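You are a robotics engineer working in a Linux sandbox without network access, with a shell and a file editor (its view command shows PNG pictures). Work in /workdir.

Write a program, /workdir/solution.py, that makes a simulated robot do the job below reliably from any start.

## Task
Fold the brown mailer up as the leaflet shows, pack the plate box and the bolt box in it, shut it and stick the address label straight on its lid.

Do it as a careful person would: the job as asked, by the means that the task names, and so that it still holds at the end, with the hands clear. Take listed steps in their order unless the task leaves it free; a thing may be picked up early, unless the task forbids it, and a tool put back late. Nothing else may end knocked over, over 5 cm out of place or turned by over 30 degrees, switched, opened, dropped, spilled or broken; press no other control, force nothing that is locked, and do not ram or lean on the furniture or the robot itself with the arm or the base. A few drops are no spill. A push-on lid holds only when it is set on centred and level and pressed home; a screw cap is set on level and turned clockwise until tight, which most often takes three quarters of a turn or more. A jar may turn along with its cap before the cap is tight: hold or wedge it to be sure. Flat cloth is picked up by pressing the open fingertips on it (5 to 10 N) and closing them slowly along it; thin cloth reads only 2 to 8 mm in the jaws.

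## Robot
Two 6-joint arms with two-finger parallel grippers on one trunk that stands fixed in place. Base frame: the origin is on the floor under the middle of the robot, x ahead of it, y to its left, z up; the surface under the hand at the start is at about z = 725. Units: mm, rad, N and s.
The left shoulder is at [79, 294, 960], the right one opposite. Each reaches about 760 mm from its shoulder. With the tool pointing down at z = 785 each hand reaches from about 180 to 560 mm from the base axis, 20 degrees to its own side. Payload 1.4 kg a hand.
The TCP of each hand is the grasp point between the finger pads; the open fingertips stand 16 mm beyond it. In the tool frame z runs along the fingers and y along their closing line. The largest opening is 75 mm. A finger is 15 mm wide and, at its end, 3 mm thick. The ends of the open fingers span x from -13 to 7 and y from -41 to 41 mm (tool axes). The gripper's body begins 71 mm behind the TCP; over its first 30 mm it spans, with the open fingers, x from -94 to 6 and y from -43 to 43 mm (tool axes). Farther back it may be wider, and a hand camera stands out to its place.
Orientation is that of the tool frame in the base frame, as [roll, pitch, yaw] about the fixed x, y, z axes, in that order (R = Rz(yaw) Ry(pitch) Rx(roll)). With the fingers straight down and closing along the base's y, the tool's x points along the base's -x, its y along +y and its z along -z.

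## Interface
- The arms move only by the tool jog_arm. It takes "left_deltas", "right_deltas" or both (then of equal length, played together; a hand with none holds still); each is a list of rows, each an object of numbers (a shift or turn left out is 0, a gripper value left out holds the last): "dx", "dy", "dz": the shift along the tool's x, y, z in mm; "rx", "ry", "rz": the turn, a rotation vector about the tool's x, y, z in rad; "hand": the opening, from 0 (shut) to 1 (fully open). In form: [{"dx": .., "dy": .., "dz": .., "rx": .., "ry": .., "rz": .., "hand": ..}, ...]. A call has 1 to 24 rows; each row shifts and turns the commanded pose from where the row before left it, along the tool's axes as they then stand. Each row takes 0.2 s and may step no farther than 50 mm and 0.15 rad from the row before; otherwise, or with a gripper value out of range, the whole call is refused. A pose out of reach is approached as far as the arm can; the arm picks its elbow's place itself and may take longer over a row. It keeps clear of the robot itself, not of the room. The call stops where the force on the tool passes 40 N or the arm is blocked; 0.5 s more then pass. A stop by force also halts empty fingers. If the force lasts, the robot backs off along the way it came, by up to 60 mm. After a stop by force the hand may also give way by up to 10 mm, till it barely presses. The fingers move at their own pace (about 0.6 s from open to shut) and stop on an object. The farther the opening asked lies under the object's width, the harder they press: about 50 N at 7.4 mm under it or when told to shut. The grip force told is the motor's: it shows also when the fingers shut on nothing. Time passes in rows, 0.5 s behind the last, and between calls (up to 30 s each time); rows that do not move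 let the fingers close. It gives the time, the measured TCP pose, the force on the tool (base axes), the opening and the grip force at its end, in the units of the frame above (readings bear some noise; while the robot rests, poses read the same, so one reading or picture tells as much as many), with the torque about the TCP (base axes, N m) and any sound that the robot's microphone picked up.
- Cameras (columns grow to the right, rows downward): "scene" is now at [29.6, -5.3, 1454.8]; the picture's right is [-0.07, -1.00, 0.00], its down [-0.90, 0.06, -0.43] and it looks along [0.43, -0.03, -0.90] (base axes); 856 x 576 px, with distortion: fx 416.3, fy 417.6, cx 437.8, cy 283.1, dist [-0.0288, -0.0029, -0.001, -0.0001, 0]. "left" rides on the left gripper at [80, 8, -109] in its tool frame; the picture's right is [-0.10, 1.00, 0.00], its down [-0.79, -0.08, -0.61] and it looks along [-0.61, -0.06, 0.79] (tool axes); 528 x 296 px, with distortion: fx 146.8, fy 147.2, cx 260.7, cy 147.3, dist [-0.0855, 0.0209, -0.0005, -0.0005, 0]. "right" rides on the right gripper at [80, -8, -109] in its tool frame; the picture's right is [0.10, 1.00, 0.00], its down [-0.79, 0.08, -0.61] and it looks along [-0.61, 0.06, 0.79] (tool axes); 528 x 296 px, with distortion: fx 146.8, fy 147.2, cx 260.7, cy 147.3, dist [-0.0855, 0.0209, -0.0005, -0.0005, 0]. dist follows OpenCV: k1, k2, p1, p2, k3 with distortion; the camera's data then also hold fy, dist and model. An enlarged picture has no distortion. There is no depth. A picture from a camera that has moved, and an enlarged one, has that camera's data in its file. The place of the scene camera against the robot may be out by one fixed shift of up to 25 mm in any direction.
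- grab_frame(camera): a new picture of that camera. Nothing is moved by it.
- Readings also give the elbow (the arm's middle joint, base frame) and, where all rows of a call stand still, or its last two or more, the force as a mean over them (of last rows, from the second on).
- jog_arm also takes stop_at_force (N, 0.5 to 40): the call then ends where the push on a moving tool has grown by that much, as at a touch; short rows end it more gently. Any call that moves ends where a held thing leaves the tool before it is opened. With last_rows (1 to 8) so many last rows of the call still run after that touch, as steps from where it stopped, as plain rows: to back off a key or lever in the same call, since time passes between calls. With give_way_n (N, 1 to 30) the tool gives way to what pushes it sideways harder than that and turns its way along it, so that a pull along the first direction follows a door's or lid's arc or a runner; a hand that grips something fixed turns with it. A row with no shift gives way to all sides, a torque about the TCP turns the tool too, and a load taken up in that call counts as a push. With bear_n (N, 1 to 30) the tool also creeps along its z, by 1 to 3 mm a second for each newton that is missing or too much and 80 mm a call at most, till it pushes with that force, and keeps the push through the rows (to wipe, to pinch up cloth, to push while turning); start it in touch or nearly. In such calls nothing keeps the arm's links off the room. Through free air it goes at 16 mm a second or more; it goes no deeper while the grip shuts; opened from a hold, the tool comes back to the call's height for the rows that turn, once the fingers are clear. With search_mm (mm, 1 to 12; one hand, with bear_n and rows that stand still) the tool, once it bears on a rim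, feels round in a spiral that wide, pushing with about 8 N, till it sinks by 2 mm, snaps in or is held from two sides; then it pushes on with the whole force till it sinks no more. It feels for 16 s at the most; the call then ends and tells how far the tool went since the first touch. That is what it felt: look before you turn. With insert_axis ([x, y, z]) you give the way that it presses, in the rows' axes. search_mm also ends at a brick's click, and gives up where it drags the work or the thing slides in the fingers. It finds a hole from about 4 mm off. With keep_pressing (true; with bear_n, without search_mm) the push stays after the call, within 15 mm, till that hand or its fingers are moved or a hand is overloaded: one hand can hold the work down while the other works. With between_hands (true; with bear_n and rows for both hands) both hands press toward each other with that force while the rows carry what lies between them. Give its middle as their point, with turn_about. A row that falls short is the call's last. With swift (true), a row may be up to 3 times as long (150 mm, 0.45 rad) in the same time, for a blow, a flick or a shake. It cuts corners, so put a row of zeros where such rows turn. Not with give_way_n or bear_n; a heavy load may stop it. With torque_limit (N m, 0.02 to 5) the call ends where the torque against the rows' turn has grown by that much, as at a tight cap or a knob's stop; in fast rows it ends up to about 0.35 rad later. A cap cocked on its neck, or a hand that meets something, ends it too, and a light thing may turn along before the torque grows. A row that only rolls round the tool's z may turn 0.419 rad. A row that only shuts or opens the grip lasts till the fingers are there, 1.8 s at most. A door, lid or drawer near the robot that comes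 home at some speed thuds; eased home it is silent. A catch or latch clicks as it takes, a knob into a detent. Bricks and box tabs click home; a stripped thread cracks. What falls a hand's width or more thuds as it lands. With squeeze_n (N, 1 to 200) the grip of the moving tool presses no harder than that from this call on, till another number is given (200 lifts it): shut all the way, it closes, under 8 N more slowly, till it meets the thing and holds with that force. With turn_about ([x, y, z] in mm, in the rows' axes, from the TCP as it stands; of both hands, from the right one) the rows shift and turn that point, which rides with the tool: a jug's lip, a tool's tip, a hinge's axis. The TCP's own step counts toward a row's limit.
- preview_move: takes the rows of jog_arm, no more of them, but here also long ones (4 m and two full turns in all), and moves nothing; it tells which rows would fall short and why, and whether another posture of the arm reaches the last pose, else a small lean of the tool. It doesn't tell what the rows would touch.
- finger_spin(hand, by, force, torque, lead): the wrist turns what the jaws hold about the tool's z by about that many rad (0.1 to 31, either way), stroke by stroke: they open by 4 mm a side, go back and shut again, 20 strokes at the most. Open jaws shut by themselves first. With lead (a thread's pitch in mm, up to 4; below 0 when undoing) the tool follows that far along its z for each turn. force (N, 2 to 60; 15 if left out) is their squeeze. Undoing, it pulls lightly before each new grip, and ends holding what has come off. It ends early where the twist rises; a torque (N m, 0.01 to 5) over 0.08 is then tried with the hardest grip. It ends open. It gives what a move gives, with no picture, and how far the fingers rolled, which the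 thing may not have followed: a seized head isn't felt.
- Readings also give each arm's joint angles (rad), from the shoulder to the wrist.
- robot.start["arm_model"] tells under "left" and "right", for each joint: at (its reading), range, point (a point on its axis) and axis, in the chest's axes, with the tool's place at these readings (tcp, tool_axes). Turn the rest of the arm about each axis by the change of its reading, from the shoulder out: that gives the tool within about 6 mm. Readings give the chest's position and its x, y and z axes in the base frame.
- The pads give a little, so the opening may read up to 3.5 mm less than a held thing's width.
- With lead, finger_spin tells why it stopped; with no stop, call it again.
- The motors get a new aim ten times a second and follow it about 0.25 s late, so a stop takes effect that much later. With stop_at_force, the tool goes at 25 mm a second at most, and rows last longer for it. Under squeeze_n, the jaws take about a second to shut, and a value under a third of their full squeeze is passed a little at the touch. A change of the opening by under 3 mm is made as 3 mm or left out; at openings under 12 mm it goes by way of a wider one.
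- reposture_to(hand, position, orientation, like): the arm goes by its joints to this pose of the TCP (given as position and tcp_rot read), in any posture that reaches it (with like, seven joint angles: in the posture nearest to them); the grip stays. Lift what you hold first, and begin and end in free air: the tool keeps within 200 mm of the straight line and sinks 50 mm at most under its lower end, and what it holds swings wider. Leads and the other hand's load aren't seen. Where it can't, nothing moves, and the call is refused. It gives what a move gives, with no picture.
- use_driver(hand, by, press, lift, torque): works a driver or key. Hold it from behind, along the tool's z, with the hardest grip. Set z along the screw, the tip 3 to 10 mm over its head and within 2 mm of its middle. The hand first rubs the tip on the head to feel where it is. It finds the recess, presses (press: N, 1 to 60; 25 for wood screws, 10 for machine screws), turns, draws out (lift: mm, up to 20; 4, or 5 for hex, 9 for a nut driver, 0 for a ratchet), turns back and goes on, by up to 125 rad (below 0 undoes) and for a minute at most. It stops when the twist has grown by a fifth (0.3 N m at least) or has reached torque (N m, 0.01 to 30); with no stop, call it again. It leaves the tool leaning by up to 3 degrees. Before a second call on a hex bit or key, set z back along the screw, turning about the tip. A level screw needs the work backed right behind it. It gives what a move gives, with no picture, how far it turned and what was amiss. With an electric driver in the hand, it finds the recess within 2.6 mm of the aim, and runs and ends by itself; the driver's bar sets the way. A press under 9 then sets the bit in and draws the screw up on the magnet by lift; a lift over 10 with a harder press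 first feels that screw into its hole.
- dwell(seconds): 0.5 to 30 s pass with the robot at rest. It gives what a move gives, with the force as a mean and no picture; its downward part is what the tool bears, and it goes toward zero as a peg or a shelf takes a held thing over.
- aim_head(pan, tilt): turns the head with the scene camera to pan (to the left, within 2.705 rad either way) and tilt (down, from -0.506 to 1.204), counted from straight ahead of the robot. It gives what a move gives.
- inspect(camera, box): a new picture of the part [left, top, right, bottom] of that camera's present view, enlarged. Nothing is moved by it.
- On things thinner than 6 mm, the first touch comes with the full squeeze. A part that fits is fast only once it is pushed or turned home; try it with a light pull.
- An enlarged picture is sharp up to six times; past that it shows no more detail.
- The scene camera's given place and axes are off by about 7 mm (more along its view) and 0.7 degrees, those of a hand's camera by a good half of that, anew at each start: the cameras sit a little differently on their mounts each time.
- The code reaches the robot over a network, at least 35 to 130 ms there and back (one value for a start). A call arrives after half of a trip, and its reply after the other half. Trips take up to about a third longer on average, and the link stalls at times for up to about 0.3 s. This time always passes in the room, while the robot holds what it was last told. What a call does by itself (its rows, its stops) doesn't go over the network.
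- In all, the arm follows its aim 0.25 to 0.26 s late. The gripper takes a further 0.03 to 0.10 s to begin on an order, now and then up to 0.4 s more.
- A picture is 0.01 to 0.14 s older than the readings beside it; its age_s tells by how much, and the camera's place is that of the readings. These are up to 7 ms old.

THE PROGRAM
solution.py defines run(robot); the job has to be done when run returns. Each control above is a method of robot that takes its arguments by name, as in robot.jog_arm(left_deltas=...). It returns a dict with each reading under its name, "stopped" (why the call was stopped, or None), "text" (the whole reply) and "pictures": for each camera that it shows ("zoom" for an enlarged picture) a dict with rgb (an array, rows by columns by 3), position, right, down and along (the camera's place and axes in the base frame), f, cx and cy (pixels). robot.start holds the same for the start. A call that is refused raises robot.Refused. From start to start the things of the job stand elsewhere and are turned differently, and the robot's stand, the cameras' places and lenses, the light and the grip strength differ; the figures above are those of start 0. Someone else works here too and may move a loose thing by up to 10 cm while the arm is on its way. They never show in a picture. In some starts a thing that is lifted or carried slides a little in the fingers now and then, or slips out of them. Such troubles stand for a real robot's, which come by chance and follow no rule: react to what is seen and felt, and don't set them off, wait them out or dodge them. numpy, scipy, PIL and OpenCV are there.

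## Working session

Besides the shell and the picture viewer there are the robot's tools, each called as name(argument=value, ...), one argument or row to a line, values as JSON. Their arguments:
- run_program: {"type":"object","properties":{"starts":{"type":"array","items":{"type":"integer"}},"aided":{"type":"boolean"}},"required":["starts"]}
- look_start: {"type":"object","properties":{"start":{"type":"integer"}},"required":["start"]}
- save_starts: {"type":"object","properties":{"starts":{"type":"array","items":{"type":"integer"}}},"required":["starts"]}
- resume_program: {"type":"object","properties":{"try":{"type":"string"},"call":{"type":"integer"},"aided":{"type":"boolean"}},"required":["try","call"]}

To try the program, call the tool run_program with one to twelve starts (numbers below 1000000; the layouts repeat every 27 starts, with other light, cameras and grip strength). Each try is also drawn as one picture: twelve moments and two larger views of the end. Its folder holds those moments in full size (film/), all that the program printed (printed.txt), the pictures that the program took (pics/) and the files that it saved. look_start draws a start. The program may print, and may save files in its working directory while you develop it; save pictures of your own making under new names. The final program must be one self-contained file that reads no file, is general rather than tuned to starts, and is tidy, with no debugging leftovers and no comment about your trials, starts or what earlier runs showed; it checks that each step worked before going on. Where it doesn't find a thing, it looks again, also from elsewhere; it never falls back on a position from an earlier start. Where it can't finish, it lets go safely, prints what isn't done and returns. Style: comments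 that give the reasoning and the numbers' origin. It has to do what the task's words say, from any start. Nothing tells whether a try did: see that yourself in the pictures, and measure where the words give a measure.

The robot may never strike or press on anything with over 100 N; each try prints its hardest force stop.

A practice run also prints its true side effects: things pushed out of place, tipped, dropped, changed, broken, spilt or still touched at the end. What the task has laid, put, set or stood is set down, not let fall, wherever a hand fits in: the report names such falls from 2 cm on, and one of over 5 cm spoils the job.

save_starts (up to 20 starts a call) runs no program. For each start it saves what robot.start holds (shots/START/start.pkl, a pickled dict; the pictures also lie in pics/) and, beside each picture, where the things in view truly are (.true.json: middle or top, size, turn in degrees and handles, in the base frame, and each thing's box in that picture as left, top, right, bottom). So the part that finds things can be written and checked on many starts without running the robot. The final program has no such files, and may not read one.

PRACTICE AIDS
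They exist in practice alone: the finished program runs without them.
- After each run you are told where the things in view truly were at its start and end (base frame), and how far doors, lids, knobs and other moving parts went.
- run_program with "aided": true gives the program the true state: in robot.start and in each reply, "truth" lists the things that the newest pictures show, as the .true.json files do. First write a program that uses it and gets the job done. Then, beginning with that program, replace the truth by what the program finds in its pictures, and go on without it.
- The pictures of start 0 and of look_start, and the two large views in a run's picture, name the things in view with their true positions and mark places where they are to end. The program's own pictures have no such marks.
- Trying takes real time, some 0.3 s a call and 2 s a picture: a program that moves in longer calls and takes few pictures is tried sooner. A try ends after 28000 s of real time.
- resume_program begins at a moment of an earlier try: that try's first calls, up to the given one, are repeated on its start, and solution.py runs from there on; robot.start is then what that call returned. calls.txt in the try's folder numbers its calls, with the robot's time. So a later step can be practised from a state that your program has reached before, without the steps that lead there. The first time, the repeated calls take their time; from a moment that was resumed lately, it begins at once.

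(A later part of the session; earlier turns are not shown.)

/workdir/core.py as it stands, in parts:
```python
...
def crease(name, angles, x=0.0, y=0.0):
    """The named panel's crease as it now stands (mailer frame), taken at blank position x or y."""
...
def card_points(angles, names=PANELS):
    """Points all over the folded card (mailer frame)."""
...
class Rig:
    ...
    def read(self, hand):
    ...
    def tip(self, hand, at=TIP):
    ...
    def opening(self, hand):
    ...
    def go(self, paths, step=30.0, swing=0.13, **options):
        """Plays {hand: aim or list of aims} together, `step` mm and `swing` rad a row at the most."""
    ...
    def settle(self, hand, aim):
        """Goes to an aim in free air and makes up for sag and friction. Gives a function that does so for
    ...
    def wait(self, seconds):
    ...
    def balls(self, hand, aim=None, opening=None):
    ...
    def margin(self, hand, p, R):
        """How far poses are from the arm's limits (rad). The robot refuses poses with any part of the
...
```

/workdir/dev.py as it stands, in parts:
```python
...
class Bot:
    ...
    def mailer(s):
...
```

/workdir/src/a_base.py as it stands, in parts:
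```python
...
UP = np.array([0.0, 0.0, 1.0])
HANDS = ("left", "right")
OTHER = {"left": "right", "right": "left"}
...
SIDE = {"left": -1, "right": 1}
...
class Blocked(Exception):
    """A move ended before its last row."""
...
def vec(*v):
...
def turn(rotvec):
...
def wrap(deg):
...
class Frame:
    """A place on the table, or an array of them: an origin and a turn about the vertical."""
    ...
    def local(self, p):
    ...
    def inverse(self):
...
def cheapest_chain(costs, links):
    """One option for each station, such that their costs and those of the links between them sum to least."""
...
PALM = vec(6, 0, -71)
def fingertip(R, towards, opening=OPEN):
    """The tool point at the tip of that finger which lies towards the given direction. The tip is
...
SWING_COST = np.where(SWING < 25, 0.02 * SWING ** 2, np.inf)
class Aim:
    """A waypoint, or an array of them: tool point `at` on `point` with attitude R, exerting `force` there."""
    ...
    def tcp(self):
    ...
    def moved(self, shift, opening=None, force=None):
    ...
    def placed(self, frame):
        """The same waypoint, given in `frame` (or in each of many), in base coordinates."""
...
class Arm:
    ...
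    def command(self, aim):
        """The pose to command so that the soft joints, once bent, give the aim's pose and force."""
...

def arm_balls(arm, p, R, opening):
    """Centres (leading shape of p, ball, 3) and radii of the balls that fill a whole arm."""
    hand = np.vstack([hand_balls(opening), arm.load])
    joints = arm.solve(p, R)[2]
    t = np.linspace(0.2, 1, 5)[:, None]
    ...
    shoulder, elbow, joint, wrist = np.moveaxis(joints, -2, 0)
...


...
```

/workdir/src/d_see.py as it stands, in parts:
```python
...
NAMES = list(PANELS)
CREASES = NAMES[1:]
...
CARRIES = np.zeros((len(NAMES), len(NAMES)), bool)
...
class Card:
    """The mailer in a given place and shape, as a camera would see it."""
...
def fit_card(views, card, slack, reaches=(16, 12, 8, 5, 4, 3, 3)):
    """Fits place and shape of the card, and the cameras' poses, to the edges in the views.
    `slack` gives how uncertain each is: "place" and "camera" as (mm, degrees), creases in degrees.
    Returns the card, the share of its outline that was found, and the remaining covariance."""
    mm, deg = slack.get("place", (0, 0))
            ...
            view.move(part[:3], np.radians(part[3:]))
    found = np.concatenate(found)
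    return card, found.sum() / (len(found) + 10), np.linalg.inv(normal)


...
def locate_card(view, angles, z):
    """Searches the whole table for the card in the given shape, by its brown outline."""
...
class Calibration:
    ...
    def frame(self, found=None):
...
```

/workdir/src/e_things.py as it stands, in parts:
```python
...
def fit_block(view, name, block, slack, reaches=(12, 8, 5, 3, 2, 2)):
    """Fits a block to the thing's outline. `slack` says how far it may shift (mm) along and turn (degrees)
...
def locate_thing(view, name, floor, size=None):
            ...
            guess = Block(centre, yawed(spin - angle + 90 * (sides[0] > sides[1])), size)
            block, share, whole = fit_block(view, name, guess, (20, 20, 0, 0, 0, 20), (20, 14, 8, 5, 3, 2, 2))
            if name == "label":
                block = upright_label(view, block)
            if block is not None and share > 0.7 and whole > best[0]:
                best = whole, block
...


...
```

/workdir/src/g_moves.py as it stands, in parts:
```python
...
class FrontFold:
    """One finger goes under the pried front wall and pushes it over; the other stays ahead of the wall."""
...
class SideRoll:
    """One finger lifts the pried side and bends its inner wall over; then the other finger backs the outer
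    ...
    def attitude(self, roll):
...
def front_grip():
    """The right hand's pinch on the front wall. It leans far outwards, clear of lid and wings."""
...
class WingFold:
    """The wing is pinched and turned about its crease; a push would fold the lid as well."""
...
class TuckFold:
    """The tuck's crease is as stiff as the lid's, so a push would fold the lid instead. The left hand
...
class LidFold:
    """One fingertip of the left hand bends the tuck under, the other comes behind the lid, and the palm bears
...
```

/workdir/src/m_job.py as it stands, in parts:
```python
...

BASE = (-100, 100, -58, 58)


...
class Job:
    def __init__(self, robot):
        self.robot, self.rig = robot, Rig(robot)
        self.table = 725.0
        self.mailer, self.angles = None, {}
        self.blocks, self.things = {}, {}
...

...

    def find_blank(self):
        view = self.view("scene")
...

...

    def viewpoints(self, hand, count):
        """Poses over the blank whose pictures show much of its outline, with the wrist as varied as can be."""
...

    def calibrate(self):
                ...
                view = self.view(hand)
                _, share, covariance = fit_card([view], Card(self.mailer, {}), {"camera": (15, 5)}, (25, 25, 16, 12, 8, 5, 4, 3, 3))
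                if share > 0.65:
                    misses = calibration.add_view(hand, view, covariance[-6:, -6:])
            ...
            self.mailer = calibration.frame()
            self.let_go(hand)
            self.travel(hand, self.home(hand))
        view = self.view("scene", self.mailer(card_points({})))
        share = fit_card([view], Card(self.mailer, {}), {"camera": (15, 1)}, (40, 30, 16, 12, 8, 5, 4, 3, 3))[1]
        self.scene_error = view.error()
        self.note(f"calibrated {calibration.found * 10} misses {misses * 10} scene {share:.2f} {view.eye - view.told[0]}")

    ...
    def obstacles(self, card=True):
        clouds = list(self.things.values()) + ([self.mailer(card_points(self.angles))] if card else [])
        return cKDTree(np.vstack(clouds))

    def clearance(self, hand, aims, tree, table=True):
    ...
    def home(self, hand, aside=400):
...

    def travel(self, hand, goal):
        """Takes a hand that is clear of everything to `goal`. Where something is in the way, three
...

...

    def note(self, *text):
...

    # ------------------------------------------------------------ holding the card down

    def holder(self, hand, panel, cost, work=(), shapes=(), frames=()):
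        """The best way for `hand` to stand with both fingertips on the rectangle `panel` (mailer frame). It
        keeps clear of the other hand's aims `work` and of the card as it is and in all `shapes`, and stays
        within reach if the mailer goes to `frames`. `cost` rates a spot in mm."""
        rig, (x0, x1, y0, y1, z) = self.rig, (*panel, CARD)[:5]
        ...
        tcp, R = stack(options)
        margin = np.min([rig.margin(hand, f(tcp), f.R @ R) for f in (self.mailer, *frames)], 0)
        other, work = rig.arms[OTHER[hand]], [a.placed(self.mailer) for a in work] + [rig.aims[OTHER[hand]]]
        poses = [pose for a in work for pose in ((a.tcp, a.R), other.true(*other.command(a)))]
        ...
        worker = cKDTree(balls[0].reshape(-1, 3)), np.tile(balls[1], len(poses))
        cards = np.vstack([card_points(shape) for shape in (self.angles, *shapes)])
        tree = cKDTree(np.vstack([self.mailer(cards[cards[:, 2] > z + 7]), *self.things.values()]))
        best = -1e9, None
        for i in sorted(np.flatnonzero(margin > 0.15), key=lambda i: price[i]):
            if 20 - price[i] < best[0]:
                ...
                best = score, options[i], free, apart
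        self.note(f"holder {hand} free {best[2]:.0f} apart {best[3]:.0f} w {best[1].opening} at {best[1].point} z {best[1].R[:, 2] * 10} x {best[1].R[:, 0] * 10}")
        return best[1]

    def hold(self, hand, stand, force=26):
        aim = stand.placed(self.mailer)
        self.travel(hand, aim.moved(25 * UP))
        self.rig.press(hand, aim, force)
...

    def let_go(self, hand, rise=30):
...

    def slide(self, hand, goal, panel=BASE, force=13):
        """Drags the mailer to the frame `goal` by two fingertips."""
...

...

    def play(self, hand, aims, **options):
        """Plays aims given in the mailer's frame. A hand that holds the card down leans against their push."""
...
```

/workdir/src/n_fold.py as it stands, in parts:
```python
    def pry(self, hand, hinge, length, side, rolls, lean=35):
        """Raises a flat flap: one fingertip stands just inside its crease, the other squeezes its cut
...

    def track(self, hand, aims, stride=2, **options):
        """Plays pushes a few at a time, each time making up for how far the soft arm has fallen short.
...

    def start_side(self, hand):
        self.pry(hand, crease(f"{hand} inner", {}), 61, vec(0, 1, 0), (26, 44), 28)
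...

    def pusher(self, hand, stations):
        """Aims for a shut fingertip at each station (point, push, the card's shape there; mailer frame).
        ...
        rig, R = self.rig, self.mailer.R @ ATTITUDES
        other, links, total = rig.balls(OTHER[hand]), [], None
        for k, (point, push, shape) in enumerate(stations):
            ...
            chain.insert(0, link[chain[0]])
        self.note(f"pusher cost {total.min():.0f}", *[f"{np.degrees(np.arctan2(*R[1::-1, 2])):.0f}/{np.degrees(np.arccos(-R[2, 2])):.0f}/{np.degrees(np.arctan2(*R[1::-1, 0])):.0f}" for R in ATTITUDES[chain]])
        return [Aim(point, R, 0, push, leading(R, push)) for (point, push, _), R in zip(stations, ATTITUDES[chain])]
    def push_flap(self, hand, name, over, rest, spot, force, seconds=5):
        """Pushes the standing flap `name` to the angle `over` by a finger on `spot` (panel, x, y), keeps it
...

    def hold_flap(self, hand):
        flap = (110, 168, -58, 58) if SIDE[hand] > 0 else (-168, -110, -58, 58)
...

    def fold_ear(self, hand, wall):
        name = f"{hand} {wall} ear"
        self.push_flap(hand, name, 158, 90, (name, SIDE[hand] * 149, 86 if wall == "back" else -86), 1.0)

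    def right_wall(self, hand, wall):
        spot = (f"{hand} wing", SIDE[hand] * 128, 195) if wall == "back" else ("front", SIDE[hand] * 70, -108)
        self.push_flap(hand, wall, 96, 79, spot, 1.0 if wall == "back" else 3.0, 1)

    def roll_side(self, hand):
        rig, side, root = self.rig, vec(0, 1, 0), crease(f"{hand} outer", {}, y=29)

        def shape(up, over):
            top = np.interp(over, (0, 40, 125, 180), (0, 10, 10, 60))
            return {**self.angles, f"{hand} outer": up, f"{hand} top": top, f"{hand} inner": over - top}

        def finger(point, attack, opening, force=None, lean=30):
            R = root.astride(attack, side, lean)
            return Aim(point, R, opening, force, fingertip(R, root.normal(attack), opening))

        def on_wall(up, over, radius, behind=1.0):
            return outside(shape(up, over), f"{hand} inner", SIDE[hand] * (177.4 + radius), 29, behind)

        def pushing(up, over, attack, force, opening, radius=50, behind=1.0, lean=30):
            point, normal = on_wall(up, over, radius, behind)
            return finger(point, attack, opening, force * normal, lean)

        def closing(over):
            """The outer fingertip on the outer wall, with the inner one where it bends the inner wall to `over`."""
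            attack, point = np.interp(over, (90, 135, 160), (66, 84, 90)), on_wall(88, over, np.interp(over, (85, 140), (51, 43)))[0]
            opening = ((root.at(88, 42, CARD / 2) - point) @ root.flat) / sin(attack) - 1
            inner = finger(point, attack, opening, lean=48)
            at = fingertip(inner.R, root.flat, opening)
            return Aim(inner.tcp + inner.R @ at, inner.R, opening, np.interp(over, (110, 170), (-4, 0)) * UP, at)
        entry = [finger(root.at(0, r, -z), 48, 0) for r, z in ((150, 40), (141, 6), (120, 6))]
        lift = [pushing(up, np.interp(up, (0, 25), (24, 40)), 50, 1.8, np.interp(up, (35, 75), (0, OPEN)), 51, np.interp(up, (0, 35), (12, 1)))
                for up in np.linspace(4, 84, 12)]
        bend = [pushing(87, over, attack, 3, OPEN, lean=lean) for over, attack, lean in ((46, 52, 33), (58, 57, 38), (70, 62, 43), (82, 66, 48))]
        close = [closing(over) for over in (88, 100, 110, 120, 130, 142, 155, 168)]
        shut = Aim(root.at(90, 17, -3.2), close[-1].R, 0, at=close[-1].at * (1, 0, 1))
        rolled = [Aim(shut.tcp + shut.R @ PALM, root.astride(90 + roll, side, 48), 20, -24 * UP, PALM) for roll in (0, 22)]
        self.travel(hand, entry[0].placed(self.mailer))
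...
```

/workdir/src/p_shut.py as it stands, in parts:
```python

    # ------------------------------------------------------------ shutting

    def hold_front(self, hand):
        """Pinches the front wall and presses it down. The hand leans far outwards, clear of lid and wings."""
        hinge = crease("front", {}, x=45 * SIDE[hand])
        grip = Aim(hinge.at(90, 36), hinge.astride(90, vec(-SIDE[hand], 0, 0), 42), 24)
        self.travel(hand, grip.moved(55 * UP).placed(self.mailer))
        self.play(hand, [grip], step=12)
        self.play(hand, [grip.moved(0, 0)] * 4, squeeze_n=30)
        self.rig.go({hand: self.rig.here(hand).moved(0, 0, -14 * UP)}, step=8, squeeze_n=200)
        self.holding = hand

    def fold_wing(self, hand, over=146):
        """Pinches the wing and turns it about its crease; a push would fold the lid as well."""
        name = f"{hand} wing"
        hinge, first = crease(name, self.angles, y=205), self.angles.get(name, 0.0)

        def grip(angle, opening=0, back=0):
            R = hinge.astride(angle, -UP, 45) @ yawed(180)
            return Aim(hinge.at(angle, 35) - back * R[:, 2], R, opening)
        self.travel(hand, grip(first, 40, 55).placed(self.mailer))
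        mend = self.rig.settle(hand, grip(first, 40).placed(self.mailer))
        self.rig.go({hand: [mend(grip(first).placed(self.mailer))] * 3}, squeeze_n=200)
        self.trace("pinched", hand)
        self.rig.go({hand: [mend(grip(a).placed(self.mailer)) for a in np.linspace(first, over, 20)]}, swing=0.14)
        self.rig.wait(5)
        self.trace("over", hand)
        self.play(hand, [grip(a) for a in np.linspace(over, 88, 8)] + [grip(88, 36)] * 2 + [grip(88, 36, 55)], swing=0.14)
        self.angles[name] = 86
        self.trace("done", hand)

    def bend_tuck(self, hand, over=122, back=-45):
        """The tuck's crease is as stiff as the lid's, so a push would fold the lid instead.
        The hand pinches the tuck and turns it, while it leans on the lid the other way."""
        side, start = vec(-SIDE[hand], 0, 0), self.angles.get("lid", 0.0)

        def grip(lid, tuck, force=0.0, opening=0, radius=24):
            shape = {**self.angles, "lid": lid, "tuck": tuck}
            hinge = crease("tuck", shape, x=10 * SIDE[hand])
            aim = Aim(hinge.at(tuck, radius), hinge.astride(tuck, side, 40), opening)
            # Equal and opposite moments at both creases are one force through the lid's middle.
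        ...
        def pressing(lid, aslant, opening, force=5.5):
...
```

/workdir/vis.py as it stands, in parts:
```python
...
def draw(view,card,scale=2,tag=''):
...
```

```bash
cd /workdir && python3 - <<'EOF'
s=open('src/d_see.py').read()
s=s.replace("Returns the card, the share of its outline that was found, and the remaining covariance.","Returns the card, for each point of its outline whether it was found, and the remaining covariance.")
s=s.replace('''    found = np.concatenate(found)
    return card, found.sum() / (len(found) + 10), np.linalg.inv(normal)
''','''    return card, np.concatenate(found), np.linalg.inv(normal)


def share(found):
    """The share of an outline that was found; a short one counts for less."""
    return found.sum() / (len(found) + 10)


def likeliest(view, card, shapes):
    """The card in that of the `shapes` (angles of the same creases) which explains the view best."""
    best = (-np.inf,)
    for shape in [{}] + shapes:
        slack = {name: 3 + 5 * CARRIES[NAMES.index(name), [NAMES.index(n) for n in shapes[0]]].any() for name in CREASES
                 if CARRIES[NAMES.index(name), [NAMES.index(n) for n in shapes[0]]].any()}
        fitted, found, _ = fit_card([view], Card(card.frame, {**card.angles, **shape}), slack, (24, 14, 8, 4, 4))
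        # A chance edge lies at about 0.4 of all places; the shape that was expected wins a draw.
        best = max(best, ((found - 0.5).sum() + 2 * (not shape), fitted), key=lambda b: b[0])
    return best[1]
''')
s=s.replace('''        slack = {name: 3 + 5 * CARRIES[NAMES.index(name), [NAMES.index(n) for n in shapes[0]]].any() for name in CREASES
                 if CARRIES[NAMES.index(name), [NAMES.index(n) for n in shapes[0]]].any()}
''','')
s=s.replace('''    best = (-np.inf,)
    for shape in [{}] + shapes:
''','''    best, carried = (-np.inf,), CARRIES[:, [NAMES.index(name) for name in shapes[0]]].any(1)
    slack = {name: 8 if name in shapes[0] else 4 for name in np.array(NAMES)[carried]}
    for shape in [{}] + shapes:
''')
open('src/d_see.py','w').write(s)

s=open('src/e_things.py').read()
s=s.replace("block, share, whole = fit_block(view, name, guess","block, matched, whole = fit_block(view, name, guess").replace("if block is not None and share > 0.7","if block is not None and matched > 0.7")
open('src/e_things.py','w').write(s)

s=open('src/m_job.py').read()
head=s[:s.index("    def find_blank(self):")]
head=head.replace("        self.table = 725.0\n","        self.table, self.edge = 725.0, 0.0\n")
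looking='''    def find_mailer(self):
        """Searches the whole table for the mailer, with both hands out of the way."""
        self.park()
        view = self.view("scene")
        card = Card(locate_card(view, self.angles, self.table)[1], self.angles)
        card, found, _ = fit_card([view], card, {"place": (15, 4), "camera": (3, 0.3)}, (8, 6, 4, 3, 3))
        self.mailer = card.frame
        self.note(f"find {share(found):.2f} {self.mailer.origin} {self.mailer.yaw:.0f}")
        return share(found)

    def look(self, *doubts, place=(6, 2)):
        """Measures the mailer anew. Each doubt is a list of shapes that some creases may have by now;
        `place` says how far (mm, degrees) it may have moved. Gives the share of its outline that was found."""
        region = self.mailer(np.vstack([card_points({**self.angles, **shape}) for shapes in ([{}], *doubts) for shape in shapes]))
        view = self.view("scene", np.vstack([region + 20 * way for way in np.r_[np.eye(3), -np.eye(3)][[0, 1, 3, 4]]]))
        slack = {"place": place, "camera": (0.7, 0.1), **{name: 2.5 for name in CREASES}}
        card, found, _ = fit_card([view], Card(self.mailer, self.angles), slack, (40, 30, 20, 12, 8, 5, 4, 4))
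        for shapes in doubts:
            card = likeliest(view, card, shapes)
        if doubts:
            card, found, _ = fit_card([view], card, {**slack, "place": (3, 1)}, (8, 5, 4, 4))
        self.note(f"look share {share(found):.2f} moved {self.mailer.local(card.frame.origin)[:2]} {card.frame.yaw - self.mailer.yaw:.1f}")
        self.shown(view, card, doubts)
        self.mailer, self.angles = card.frame, card.angles
        return share(found)

    def shown(self, view, card, doubts):
        pass

'''
mid=s[s.index("    def viewpoints(self"):s.index("    # ------------------------------------------------------------ holding the card down")]
mid=mid.replace('''                _, share, covariance = fit_card(''','''                _, found, covariance = fit_card(''').replace("if share > 0.65:","if share(found) > 0.65:")
mid=mid.replace("share = fit_card([view], Card(self.mailer, {}), {\"camera\": (15, 1)}","found = fit_card([view], Card(self.mailer, {}), {\"camera\": (15, 1)}").replace("scene {share:.2f}","scene {share(found):.2f}")
mid=mid.replace('''            self.let_go(hand)
            self.travel(hand, self.home(hand))
''','''            self.let_go(hand)
            self.park()
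''')
mid=mid.replace('''        clouds = list(self.things.values()) + ([self.mailer(card_points(self.angles))] if card else [])
        return cKDTree(np.vstack(clouds))
''','''        clouds = list(self.things.values()) + ([self.mailer(card_points(self.angles))] if card and self.mailer else [])
        return cKDTree(np.vstack(clouds + [np.zeros(3)]))
''')
mid=mid.replace('''    def travel(self, hand, goal):''','''    def park(self):
        """Takes the hands that hold nothing to the sides, where they hide nothing."""
        for hand in HANDS:
            if hand != self.holding and np.linalg.norm(self.rig.aims[hand].point - self.home(hand).point) > 1:
                self.travel(hand, self.home(hand))

    def travel(self, hand, goal):''')
open('src/m_job.py','w').write(head+looking+mid.rstrip()+"\n")

hold=s[s.index("    # ------------------------------------------------------------ holding the card down"):s.index("    def slide(self")]
play=s[s.index("    def play(self"):]
hold=hold.replace('''        """The best way for `hand` to stand with both fingertips on the rectangle `panel` (mailer frame). It
        keeps clear of the other hand's aims `work` and of the card as it is and in all `shapes`, and stays
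        within reach if the mailer goes to `frames`. `cost` rates a spot in mm."""''','''        """The best way for `hand` to stand with both fingertips on the rectangle `panel` (mailer frame), and
        its score. It keeps clear of the other hand's aims `work` and of the card as it is and in all `shapes`,
        and stays within reach if the mailer goes to `frames`. `cost` rates a spot in mm."""''')
hold=hold.replace('''        margin = np.min([rig.margin(hand, f(tcp), f.R @ R) for f in (self.mailer, *frames)], 0)
''','''        margin = np.min([np.minimum(rig.margin(hand, f(tcp), f.R @ R), (f(tcp)[:, 0] - self.edge - 25) / 100) for f in (self.mailer, *frames)], 0)
''')
hold=hold.replace("for shape in (self.angles, *shapes)])","for shape in [{**self.angles, **shape} for shape in ({}, *shapes)]])")
hold=hold.replace('''        cards = np.vstack([card_points(shape) for shape in [{**self.angles, **shape} for shape in ({}, *shapes)]])''','''        cards = np.vstack([card_points({**self.angles, **shape}) for shape in ({}, *shapes)])''')
hold=hold.replace("best = -1e9, None\n","best = -1e9, None, 0, 0\n")
hold=hold.replace('''        self.note(f"holder {hand} free {best[2]:.0f} apart {best[3]:.0f} w {best[1].opening} at {best[1].point} z {best[1].R[:, 2] * 10} x {best[1].R[:, 0] * 10}")
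        return best[1]
''','''        if best[1] and not frames:
            self.note(f"holder {hand} free {best[2]:.0f} apart {best[3]:.0f} at {best[1].point} z {best[1].R[:, 2] * 10} x {best[1].R[:, 0] * 10}")
        return best[:2]
''')
hold=hold.replace('''    def hold(self, hand, stand, force=26):
        aim = stand.placed(self.mailer)
''','''    def hold(self, hand, *wishes, force=26):
        """Holds the card down; the wishes are those of `holder`."""
        stand = self.holder(hand, *wishes)[1]
        if stand is None:
            raise Blocked("no place to hold the card down")
        self.stand_on(hand, stand.placed(self.mailer), force)

    def stand_on(self, hand, aim, force):
''')
place='''
    # ------------------------------------------------------------ placing the mailer

    def space(self, frames):
        """How far (mm) the card would be from other things, and its base from the table's edge, at each frame."""
        outline = card_points(self.angles)[::5, None]
        distance = self.obstacles(card=False).query(frames(outline), distance_upper_bound=60)[0].min(0)
        corners = frames(np.array(list(itertools.product(BASE[:2], BASE[2:], [0])))[:, None])
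        return np.minimum(np.minimum(distance, 60), corners[..., 0].min(0) - self.edge + 15)

    def rate(self, frames, work):
        """The room (mm; 100 for a radian from the arms' limits) that `work` would have with the mailer at each frame."""
        rig, things, card = self.rig, self.obstacles(card=False), cKDTree(card_points(self.angles))
        room = self.space(frames) + 5
        for hand in HANDS:
            arm = rig.arms[hand]
            if hand not in work:
                # It will have to hold the base down, which it can to 620 mm from its first joint.
                room = np.minimum(room, (620 - np.linalg.norm((frames(50 * SIDE[hand], 0, 0) - arm.foot)[:, :2], axis=1)) / 2)
            for step in work.get(hand, ()):
                live = np.flatnonzero(room > -15)
                aim = step.placed(frames[live])
                centres, radii = arm_balls(arm, aim.tcp, aim.R, step.opening)
                rooms = [room[live], 100 * rig.margin(hand, aim.tcp, aim.R), 100 * rig.margin(hand, *arm.command(aim)) + 4,
                         (things.query(centres, distance_upper_bound=80)[0] - radii).min(1),
                         (card.query(frames[live].local(np.swapaxes(centres[:, -LINKS:], 0, 1)), distance_upper_bound=80)[0].T - radii[-LINKS:]).min(1) + 10]
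                if step.tcp[2] < 25 and step.force[2] < -5:
                    rooms.append(aim.tcp[:, 0] - self.edge - 25)
                room[live] = np.min(rooms, 0)
        return room

    def arrange(self, *works, panel=None):
        """Moves the mailer, if need be, to where one of the `works` has room, and gives that work's number."""
        x, y, yaw = np.reshape(np.meshgrid(range(340, 520, 15), range(-180, 290, 20), range(-130, -45, 8)), (3, -1))
        places = Frame(np.c_[x, y, 0 * x + self.table], yaw)
        worth = lambda room: np.interp(room, (-100, 10, 20, 35), (-320, 10, 20, 26))
        here = lambda: [worth(self.rate(Frame([self.mailer.origin], [self.mailer.yaw]), work)[0]) for work in works]
        rooms = None
        for _ in range(8):
            if max(here()) < 14:
                rooms = np.array([worth(self.rate(places, work)) for work in works]) if rooms is None else rooms
            if rooms is None or max(here()) > rooms.max() - 6:
                break
            scores = rooms.max(0) - 0.02 * np.linalg.norm(places.origin - self.mailer.origin, axis=1) - 0.04 * np.abs(wrap(places.yaw - self.mailer.yaw))
            goal = places[scores.argmax()]
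            self.note(f"arrange from {self.mailer.origin[:2]} {self.mailer.yaw:.0f} worth {max(here()):.0f} to {goal.origin[:2]} {goal.yaw:.0f} worth {rooms[:, scores.argmax()]}")
            if self.holding:
                self.drag(self.route(goal))
            else:
                self.slide(self.route(goal), panel)
        self.note(f"arranged {self.mailer.origin[:2]} {self.mailer.yaw:.0f} worth {np.array(here())}")
        return int(np.argmax(here()))

    def route(self, goal):
        """Frames that lead the mailer to `goal` past the other things. It may turn either way round."""
        start, best = self.mailer, (np.inf,)
        shifts = np.array(list(itertools.product(range(-120, 121, 15), range(-120, 121, 15), [0])), float)
        links = (np.linalg.norm(shifts[:, None] - shifts, axis=-1) / 10) ** 2
        spin = wrap(goal.yaw - start.yaw)
        for angle in [spin] + [spin - 360 * np.sign(spin)] * int(abs(spin) > 90):
            parts = np.linspace(0, 1, int(max(abs(angle) / 10, np.linalg.norm(goal.origin - start.origin) / 25)) + 3)
            stations = [Frame(start.origin + (goal.origin - start.origin) * t + shifts, np.full(len(shifts), start.yaw + angle * t)) for t in parts]
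            costs = [np.maximum(20 - self.space(f), 0) ** 2 + np.maximum(f.origin[:, 0] - 530, 0) ** 2 / 10 + 4 for f in stations]
            costs[0] = costs[-1] = np.where(shifts.any(1), np.inf, 0)
            chain, cost = cheapest_chain(costs, links)
            best = min(best, (cost, [f[i] for f, i in zip(stations, chain)]), key=lambda b: b[0])
        self.note(f"route cost {best[0]:.0f} space {min(self.space(f[None])[0] for f in best[1]):.0f}")
        return best[1]

    def slide(self, frames, panel, force=20):
        """Draws the mailer along `frames`, or the first of them, by two fingertips of one hand."""
        self.park()
        for count in (10, 6, 4, 2):
            stroke = frames[:count]
            score, stand, hand = max(((*self.holder(h, part, lambda x, y: np.hypot(x, y - 30) / 2, (), (), stroke), h) for h in HANDS
                                      for part in ([panel] if panel else [BASE, FLAPS[h]])), key=lambda option: option[0])
            if score > -20:
                break
        if stand is None:
            raise Blocked("the mailer is out of reach")
        self.note(f"slide {hand} {len(stroke)} of {len(frames)} score {score:.0f} at {stand.point} z {stand.R[:, 2] * 10}")
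        self.stand_on(hand, stand.placed(self.mailer), force)
        # The card's friction on the table, about 0.35, bends the wrist back unless it is fed forward.
        aims = [stand.placed(frame) for frame in stroke]
        self.rig.go({hand: [b.moved(0, force=force * (0.4 * (b.point - a.point) / (np.linalg.norm(b.point - a.point) + 3) - UP))
                            for a, b in zip(aims, aims[1:])] + [aims[-1].moved(0, force=-force * UP)]}, step=20, swing=0.12)
        self.mailer = stroke[-1]
        self.let_go(hand)
        self.park()
        if self.look(place=(15, 6)) < 0.7:
            self.find_mailer()
            self.look(place=(15, 4))

    def drag(self, frames):
        """Moves the box along `frames` by the wall that a hand holds."""
        rig, hand = self.rig, self.holding
        held = rig.aims[hand]
        grip = rig.here(hand, held.at).moved(0, held.opening, -3 * UP).placed(self.mailer.inverse())
        rig.go({hand: [grip.placed(frame) for frame in frames]}, step=15, swing=0.06)
        rig.go({hand: rig.aims[hand].moved(0, force=held.force)}, step=8)
        self.mailer = frames[-1]
        self.look(place=(8, 3))

    # ------------------------------------------------------------ folding

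'''
open('src/n_place.py','w').write("\n"+hold.rstrip()+"\n"+place+play)

s=open('src/m_job.py').read()
s=s.replace("BASE = (-100, 100, -58, 58)\n","""# Where fingertips may stand on the card: (x from, to, y from, to) and the height if not on the table.
BASE, LID = (-100, 100, -58, 58), (-80, 80, -52, -20, 64)
FLAPS = {"left": (-168, -110, -58, 58), "right": (110, 168, -58, 58)}
""")
s=s.replace("if card and self.mailer else","if card and self.mailer is not None else")
open('src/m_job.py','w').write(s)
s=open('src/a_base.py').read()
s=s.replace('''def arm_balls(arm, p, R, opening):''','''LINKS = 11       # so many of an arm's balls, the last, fill the wrist's motor and the links


def arm_balls(arm, p, R, opening):''')
open('src/a_base.py','w').write(s)

s=open('src/n_fold.py').read()
track=s[s.index("    def track(self"):s.index("    def start_side(self")]
pusher=s[s.index("    def pusher(self"):s.index("    def hold_flap(self")]
pusher=pusher.replace("other, links, total = rig.balls(OTHER[hand]), [], None","other, costs = rig.balls(OTHER[hand]), []")
old=pusher[pusher.index("            if k:\n                ways"):pusher.index("        self.note(f\"pusher cost")]
pusher=pusher.replace(old,"            costs.append(cost)\n        chain, total = cheapest_chain(costs, SWING_COST)\n").replace("{total.min():.0f}","{total:.0f}")
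new='''
'''+track+'''    def pry(self, move, rolls=(26, 44)):
        """The first hold on the edge is only as deep as the card is thick; once the flap stays up a little,
        the finger takes it again from lower down."""
        rig, hand, hinge, stand, inner, wide = self.rig, move.hand, move.hinge, move.stand, move.inner, move.wide
        self.travel(hand, stand.moved(25 * UP).placed(self.mailer))
        self.play(hand, [stand.moved(6 * UP)], step=8)
        miss = (stand.point - self.mailer.local(rig.tip(hand, stand.at))) * (1 - UP)
        both = Aim(stand.tcp + move.R @ inner(0) + miss, move.R, wide, at=inner(0))
        self.play(hand, [both.moved(3 * UP), both, both.moved(0, force=-10 * UP)], step=8)
        push, axis = -23 * UP, self.mailer.R @ np.cross(hinge.flat, hinge.raised)
        for _ in range(2):
            rig.go({hand: rig.here(hand, inner(0.6 * wide)).moved(0, force=push)}, step=8)
        rig.go({hand: [rig.aims[hand].moved(0, 0, push)] * 3}, squeeze_n=14)
        pivot = rig.here(hand, inner(rig.opening(hand)))

        def rolled(angle, opening, width, part=1.0):
            # The squeeze draws the inner fingertip towards the crease, where it would catch: pull against that.
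            force = part * push - 4 * min(angle / 25, 1) * self.mailer.R @ hinge.flat
            return Aim(pivot.point, turn(axis * np.radians(angle)) @ pivot.R, opening, force, inner(width))
        for k, roll in enumerate(rolls):
            if k:
                rig.go({hand: [rolled(1, 0, move.length + 8)] * 3}, squeeze_n=14)
            width = rig.opening(hand)
            rig.go({hand: [rolled(a, 0, width) for a in np.linspace(k, roll, 8)]}, swing=0.06)
            self.trace(f"rolled from {width:.0f}", hand)
            rig.go({hand: [rolled(roll, wide, wide)] * 3}, squeeze_n=200)
            rig.go({hand: [rolled(a, wide, wide, 1 if k + 1 < len(rolls) else 0.4) for a in np.linspace(roll, 1, 4)]}, swing=0.1)
        last = rig.aims[hand]
        rig.go({hand: [last.moved(0), last.moved(45 * UP)]}, step=12)

    def start_flap(self, move):
        """Pries a flap while the other hand holds the base."""
        self.arrange(move.work)
        self.hold(OTHER[move.hand], BASE, lambda x, y: abs(x + 40 * SIDE[move.hand]) + abs(y), move.work[move.hand], force=15)
        self.pry(move)
        self.let_go(OTHER[move.hand])

    def start_side(self, hand):
        self.start_flap(Pry(hand, crease(f"{hand} inner", {}), 61, AWAY, 22))
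        self.angles.update({f"{hand} top": 10, f"{hand} inner": 10})

    def fold_front(self):
        moves = [FrontFold(hand) for hand in HANDS]
        move = moves[self.arrange(*[m.work for m in moves])]
        hand, arc = move.hand, move.arc
        self.hold(OTHER[hand], (-100, 100, 0, 58), lambda x, y: abs(x + SIDE[hand] * 30) + 2 * y, move.work[hand], move.shapes)
        self.pry(move.pry)
        self.trace("pried", hand)
        self.play(hand, move.entry, step=10)
        self.track(hand, arc[:14], step=10)
        self.play(hand, arc[14:], step=8)
        self.rig.wait(8)
        self.trace("over", hand)
        self.play(hand, [a.moved(0) for a in arc[:5:-1]] + [arc[6].moved(vec(0, -10, 50))], step=15)
        self.angles.update({"front": 95, "left front ear": -40, "right front ear": -40})
        self.let_go(OTHER[hand])

    def start_wing(self, move):
        self.start_flap(move.pry)
        self.angles[f"{move.hand} wing"] = 20

    def fold_back(self, move):
        hand, grip = move.hand, move.grip
        self.arrange(move.work)
        self.travel(hand, move.entry[0].placed(self.mailer))
        self.hold(OTHER[hand], BASE, lambda x, y: abs(x) - 2 * y, move.first[::2], [{"back": a} for a in (70, 86)])
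        self.play(hand, move.entry, step=10)
        self.play(hand, [grip(0, 0, w, 24, 5) for w in (40, 30, 20, 10, 7)], step=10)
        self.play(hand, [grip(0, 0, 0, 24, 6)] * 3, squeeze_n=12)
        self.trace("pinched", hand)
        self.track(hand, move.first, step=12)
        self.trace("up", hand)
        # The lid would come down on a hand that stands on the base, so that hand moves to the side flap.
        self.play(hand, [grip(a) for a in (74, 64, 54, 44)], step=20)
        self.let_go(OTHER[hand], 70)
        self.angles["back"] = 44
        self.hold(OTHER[hand], FLAPS[OTHER[hand]], lambda x, y: abs(x), move.second[::2], [{"back": a} for a in (90, 110, 125, move.over)])
        self.track(hand, move.second, step=12)
        self.rig.wait(8)
        self.trace("over", hand)
        self.play(hand, [grip(a) for a in np.linspace(move.over, 82, 7)], step=20)
        self.play(hand, [grip(82).moved(0, 30)] * 2, squeeze_n=200)
        self.play(hand, [grip(82).moved(-60 * grip(82).R[:, 2], 30)], step=15)
        self.angles.update({"back": 81, f"{hand} wing": 5})
        self.let_go(OTHER[hand])

'''+pusher+'''    def fold_ear(self, hand, wall):
        name, holds = f"{hand} {wall} ear", self.holding
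        if not holds:
            self.hold(OTHER[hand], FLAPS[OTHER[hand]], lambda x, y: abs(x), force=20)
        self.push_flap(hand, name, 158, 90, (name, SIDE[hand] * 149, 86 if wall == "back" else -86), 1.0)

    def right_wall(self, hand, wall):
        spot = (f"{hand} wing", SIDE[hand] * 128, 195) if wall == "back" else ("front", SIDE[hand] * 70, -108)
        self.push_flap(hand, wall, 96, 79, spot, 1.0 if wall == "back" else 3.0, 1)

    def flatten_wing(self, hand):
        name = f"{hand} wing"
        self.push_flap(hand, name, -15, 0, (name, SIDE[hand] * 135, 195), 1.2, 4)

    def close_side(self, move):
        rig, hand, root = self.rig, move.hand, move.root
        self.travel(hand, move.entry[0].placed(self.mailer))
        if not self.holding:
            self.hold(OTHER[hand], BASE, lambda x, y: abs(x + 50 * SIDE[hand]) + abs(y), move.work[hand], [move.shape(90, 90)], force=22)
        self.look()
        self.play(hand, move.entry, step=10)
        self.track(hand, move.lift, 4, step=12)
        self.trace("lifted", hand)
        self.track(hand, move.bend, step=10)
        # The inner wall passes the ears only while the outer one stands within 84 to 91 degrees.
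        for shift in np.outer((0, 3, -3, 6, -6), root.flat):
            bias = np.zeros(3)
            for aim in move.close[:5]:
                for _ in range(3):
                    self.play(hand, [aim.moved(bias + shift, force=aim.force)], step=6)
                    miss = aim.point + shift - self.mailer.local(rig.tip(hand, fingertip(aim.R, root.flat, rig.opening(hand))))
                    bias = np.clip(bias + 0.8 * miss * (1, 0, 0.6) * (not self.dry), (-15, 0, -5), (15, 0, 8))
                    if abs(miss[0]) < 1.6 and miss[2] > -4:
                        break
                if miss[2] < -8:
                    self.trace(f"jam {miss}", hand)
                    break
            else:
                break
        self.play(hand, [a.moved(bias * (1, 0, 0) + shift, force=a.force) for a in move.close[5:]], step=6)
        self.play(hand, [move.shut.moved(0, 13, -8 * UP)] * 2)
        self.trace(f"shut palm {self.mailer.local(self.rig.tip(hand, PALM))}", hand)
        self.latch_side(move)

    def latch_side(self, move):
        """Rolling the hand about its palm works as a cam, and brings the tabs over their slots."""
        rig, hand, clicks = self.rig, move.hand, self.rig.clicks

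        def press(roll, force, squeeze, opening=0):
            rig.go({hand: [Aim(point, self.mailer.R @ move.attitude(roll), opening, -force * UP, PALM)] * 3}, step=8, swing=0.04, squeeze_n=squeeze)
        for force in (3, 14, 20, 24):
            point = rig.tip(hand, PALM)
            press(7, force, 9)
        for roll, squeeze in ((7, 16), (11, 16), (15, 16), (19, 16), (23, 16), (7, 6), (7, 25), (15, 25), (23, 25)):
            if rig.clicks > clicks:
                break
            press(roll, 24, squeeze)
        self.trace(f"latch {roll} {squeeze} clicks {rig.clicks - clicks}", hand)
        press(3, 24, 200, 22)
        self.angles.update({f"{hand} outer": 90, f"{hand} top": 82, f"{hand} inner": 97})
        # The hand stays on the finished wall, to hold the box and to move it.
        self.release()
        press(3, 16, 200, 4)
        press(8, 16, 200, 4)
        self.holding = hand

    def release(self):
        """Takes the hand that holds the mailer off it."""
        hand = self.holding
        if not hand:
            return
        aim = self.rig.aims[hand]
        if np.array_equal(aim.at, PALM):
            R = self.mailer.R @ SideRoll(hand).attitude(0)
            self.rig.go({hand: [Aim(aim.point, R, 30, force * UP, PALM) for force in [aim.force[2]] * 3 + [0]]}, step=8)
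        elif aim.opening == 0:
            self.rig.go({hand: [aim.moved(0)] + [aim.moved(0, 24)] * 2}, step=8)
        self.let_go(hand, 80)
        self.travel(hand, self.home(hand))
'''
open('src/n_ofold.py','w').write(new)
import os; os.remove('src/n_fold.py'); os.rename('src/n_ofold.py','src/o_fold.py'); os.rename('src/o_pack.py','src/p_pack.py'); os.rename('src/q_label.py','src/r_label.py'); os.remove('src/p_shut.py')
open('src/q_shut.py','w').write('''
    # ------------------------------------------------------------ shutting

    def hold_front(self):
        """The right hand pinches the front wall and presses it down."""
        if self.holding:
            return
        grip = front_grip()
        self.travel("right", grip.moved(55 * UP).placed(self.mailer))
        self.play("right", [grip], step=12)
        self.play("right", [grip.moved(0, 0)] * 4, squeeze_n=30)
        self.rig.go({"right": self.rig.here("right").moved(0, 0, -14 * UP)}, step=8, squeeze_n=200)
        self.holding = "right"

    def fold_wing(self, hand):
        rig = self.rig
        self.arrange(WingFold(hand, self.angles).work, by_front=True)
        self.release()
        move = WingFold(hand, self.angles)
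        grip = lambda *a: move.grip(*a).placed(self.mailer)
        self.travel(hand, grip(move.first, 40, 55))
        mend = rig.settle(hand, grip(move.first, 40))
        rig.go({hand: [mend(grip(move.first))] * 3}, squeeze_n=200)
        self.trace("pinched", hand)
        rig.go({hand: [mend(grip(a)) for a in np.linspace(move.first, move.over, 20)]}, swing=0.14)
        rig.wait(5)
        self.trace("over", hand)
        rig.go({hand: [grip(a) for a in np.linspace(move.over, 88, 8)] + [grip(88, 36)] * 2 + [grip(88, 36, 55)]}, swing=0.14)
        self.angles[f"{hand} wing"] = 86

    def fold_tuck(self):
        self.hold_front()
        move = TuckFold(self.angles)
        self.travel("left", move.entry[0].placed(self.mailer))
        self.play("left", move.entry[1:], step=15)
        self.play("left", move.arc[:1] * 3, squeeze_n=200)
        self.trace("pinched", "left")
        self.play("left", move.arc, step=30, swing=0.09)
        self.rig.wait(7)
        self.trace("over", "left")
        self.play("left", move.forward, step=20)
        self.rig.wait(3)
        self.play("left", move.out, step=15)
        self.angles = {**self.angles, "lid": -2, "tuck": 68}

    def fold_lid(self):
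        self.hold_front()
        move = LidFold(dict(self.angles))
        self.travel("left", move.entry.placed(self.mailer))
        self.play("left", move.bend, step=10)
        self.angles.update({"lid": 10, "tuck": 150})
        self.trace(f"bent {self.mailer.local(self.rig.tip('left', PALM))}", "left")
        self.release()
        self.track("left", move.carry, 3, step=12)
        self.trace("carried", "left")
        self.play("left", move.roll, swing=0.08)
        self.trace("rolled", "left")
        self.track("left", move.press, step=8)
        self.play("left", [move.pressing(90, 90, 74, force) for force in (8, 8, 14, 14)])
        self.rig.wait(5)
        self.trace(f"pressed {self.mailer.local(self.rig.tip('left', self.rig.aims['left'].at))}", "left")
        self.angles.update({"lid": 90, "tuck": 90})
        self.let_go("left", 50)

    def trace(self, tag, hand):
        pass
''')
EOF
grep -n "share" src/p_pack.py src/r_label.py | head -20
```

```text
src/p_pack.py:20:                    block, share, _ = fit_block(self.view("scene", block.points()), name, block, (5, 5, 0, 0, 0, 3), (6, 4, 3, 2, 2))
src/p_pack.py:21:                    self.note(f"survey {name} {block.centre} {block.yaw:.1f} share {share:.2f}")
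src/p_pack.py:63:            seen, share, whole = fit_block(view, name, block, (8, 8, 0, 0, 0, 4))
src/p_pack.py:64:            self.note(f"hover {(seen.centre - block.centre) * 10} {seen.yaw - block.yaw:.1f} share {share:.2f} {whole:.2f}")
src/p_pack.py:66:            if share > 0.7:
src/p_pack.py:85:        seen, share, whole = fit_block(view, name, Block(p + R @ held.centre, R @ held.R, held.size), (8, 1, 3, 1, 5, 1))
src/p_pack.py:86:        self.note(f"held {held.centre * 10} {(seen.centre - p) @ R * 10} {np.degrees(rotvec(held.R.T @ R.T @ seen.R))} share {share:.2f} {whole:.2f}")
src/r_label.py:38:        seen, share, whole = fit_block(view, "label", block, (8, 8, 2, 0, 0, 4))
src/r_label.py:39:        self.note(f"hover {(seen.centre - block.centre) * 10} {seen.yaw - block.yaw:.1f} share {share:.2f} {whole:.2f}")
src/r_label.py:75:        seen, share, whole = fit_block(view, "label", block, (8, 8, 1, 2, 2, 8))
src/r_label.py:76:        self.note(f"held {(seen.centre - block.centre) @ block.R * 10} {np.degrees(rotvec(block.R.T @ seen.R)) * 10} share {share:.2f} {whole:.2f}")
```

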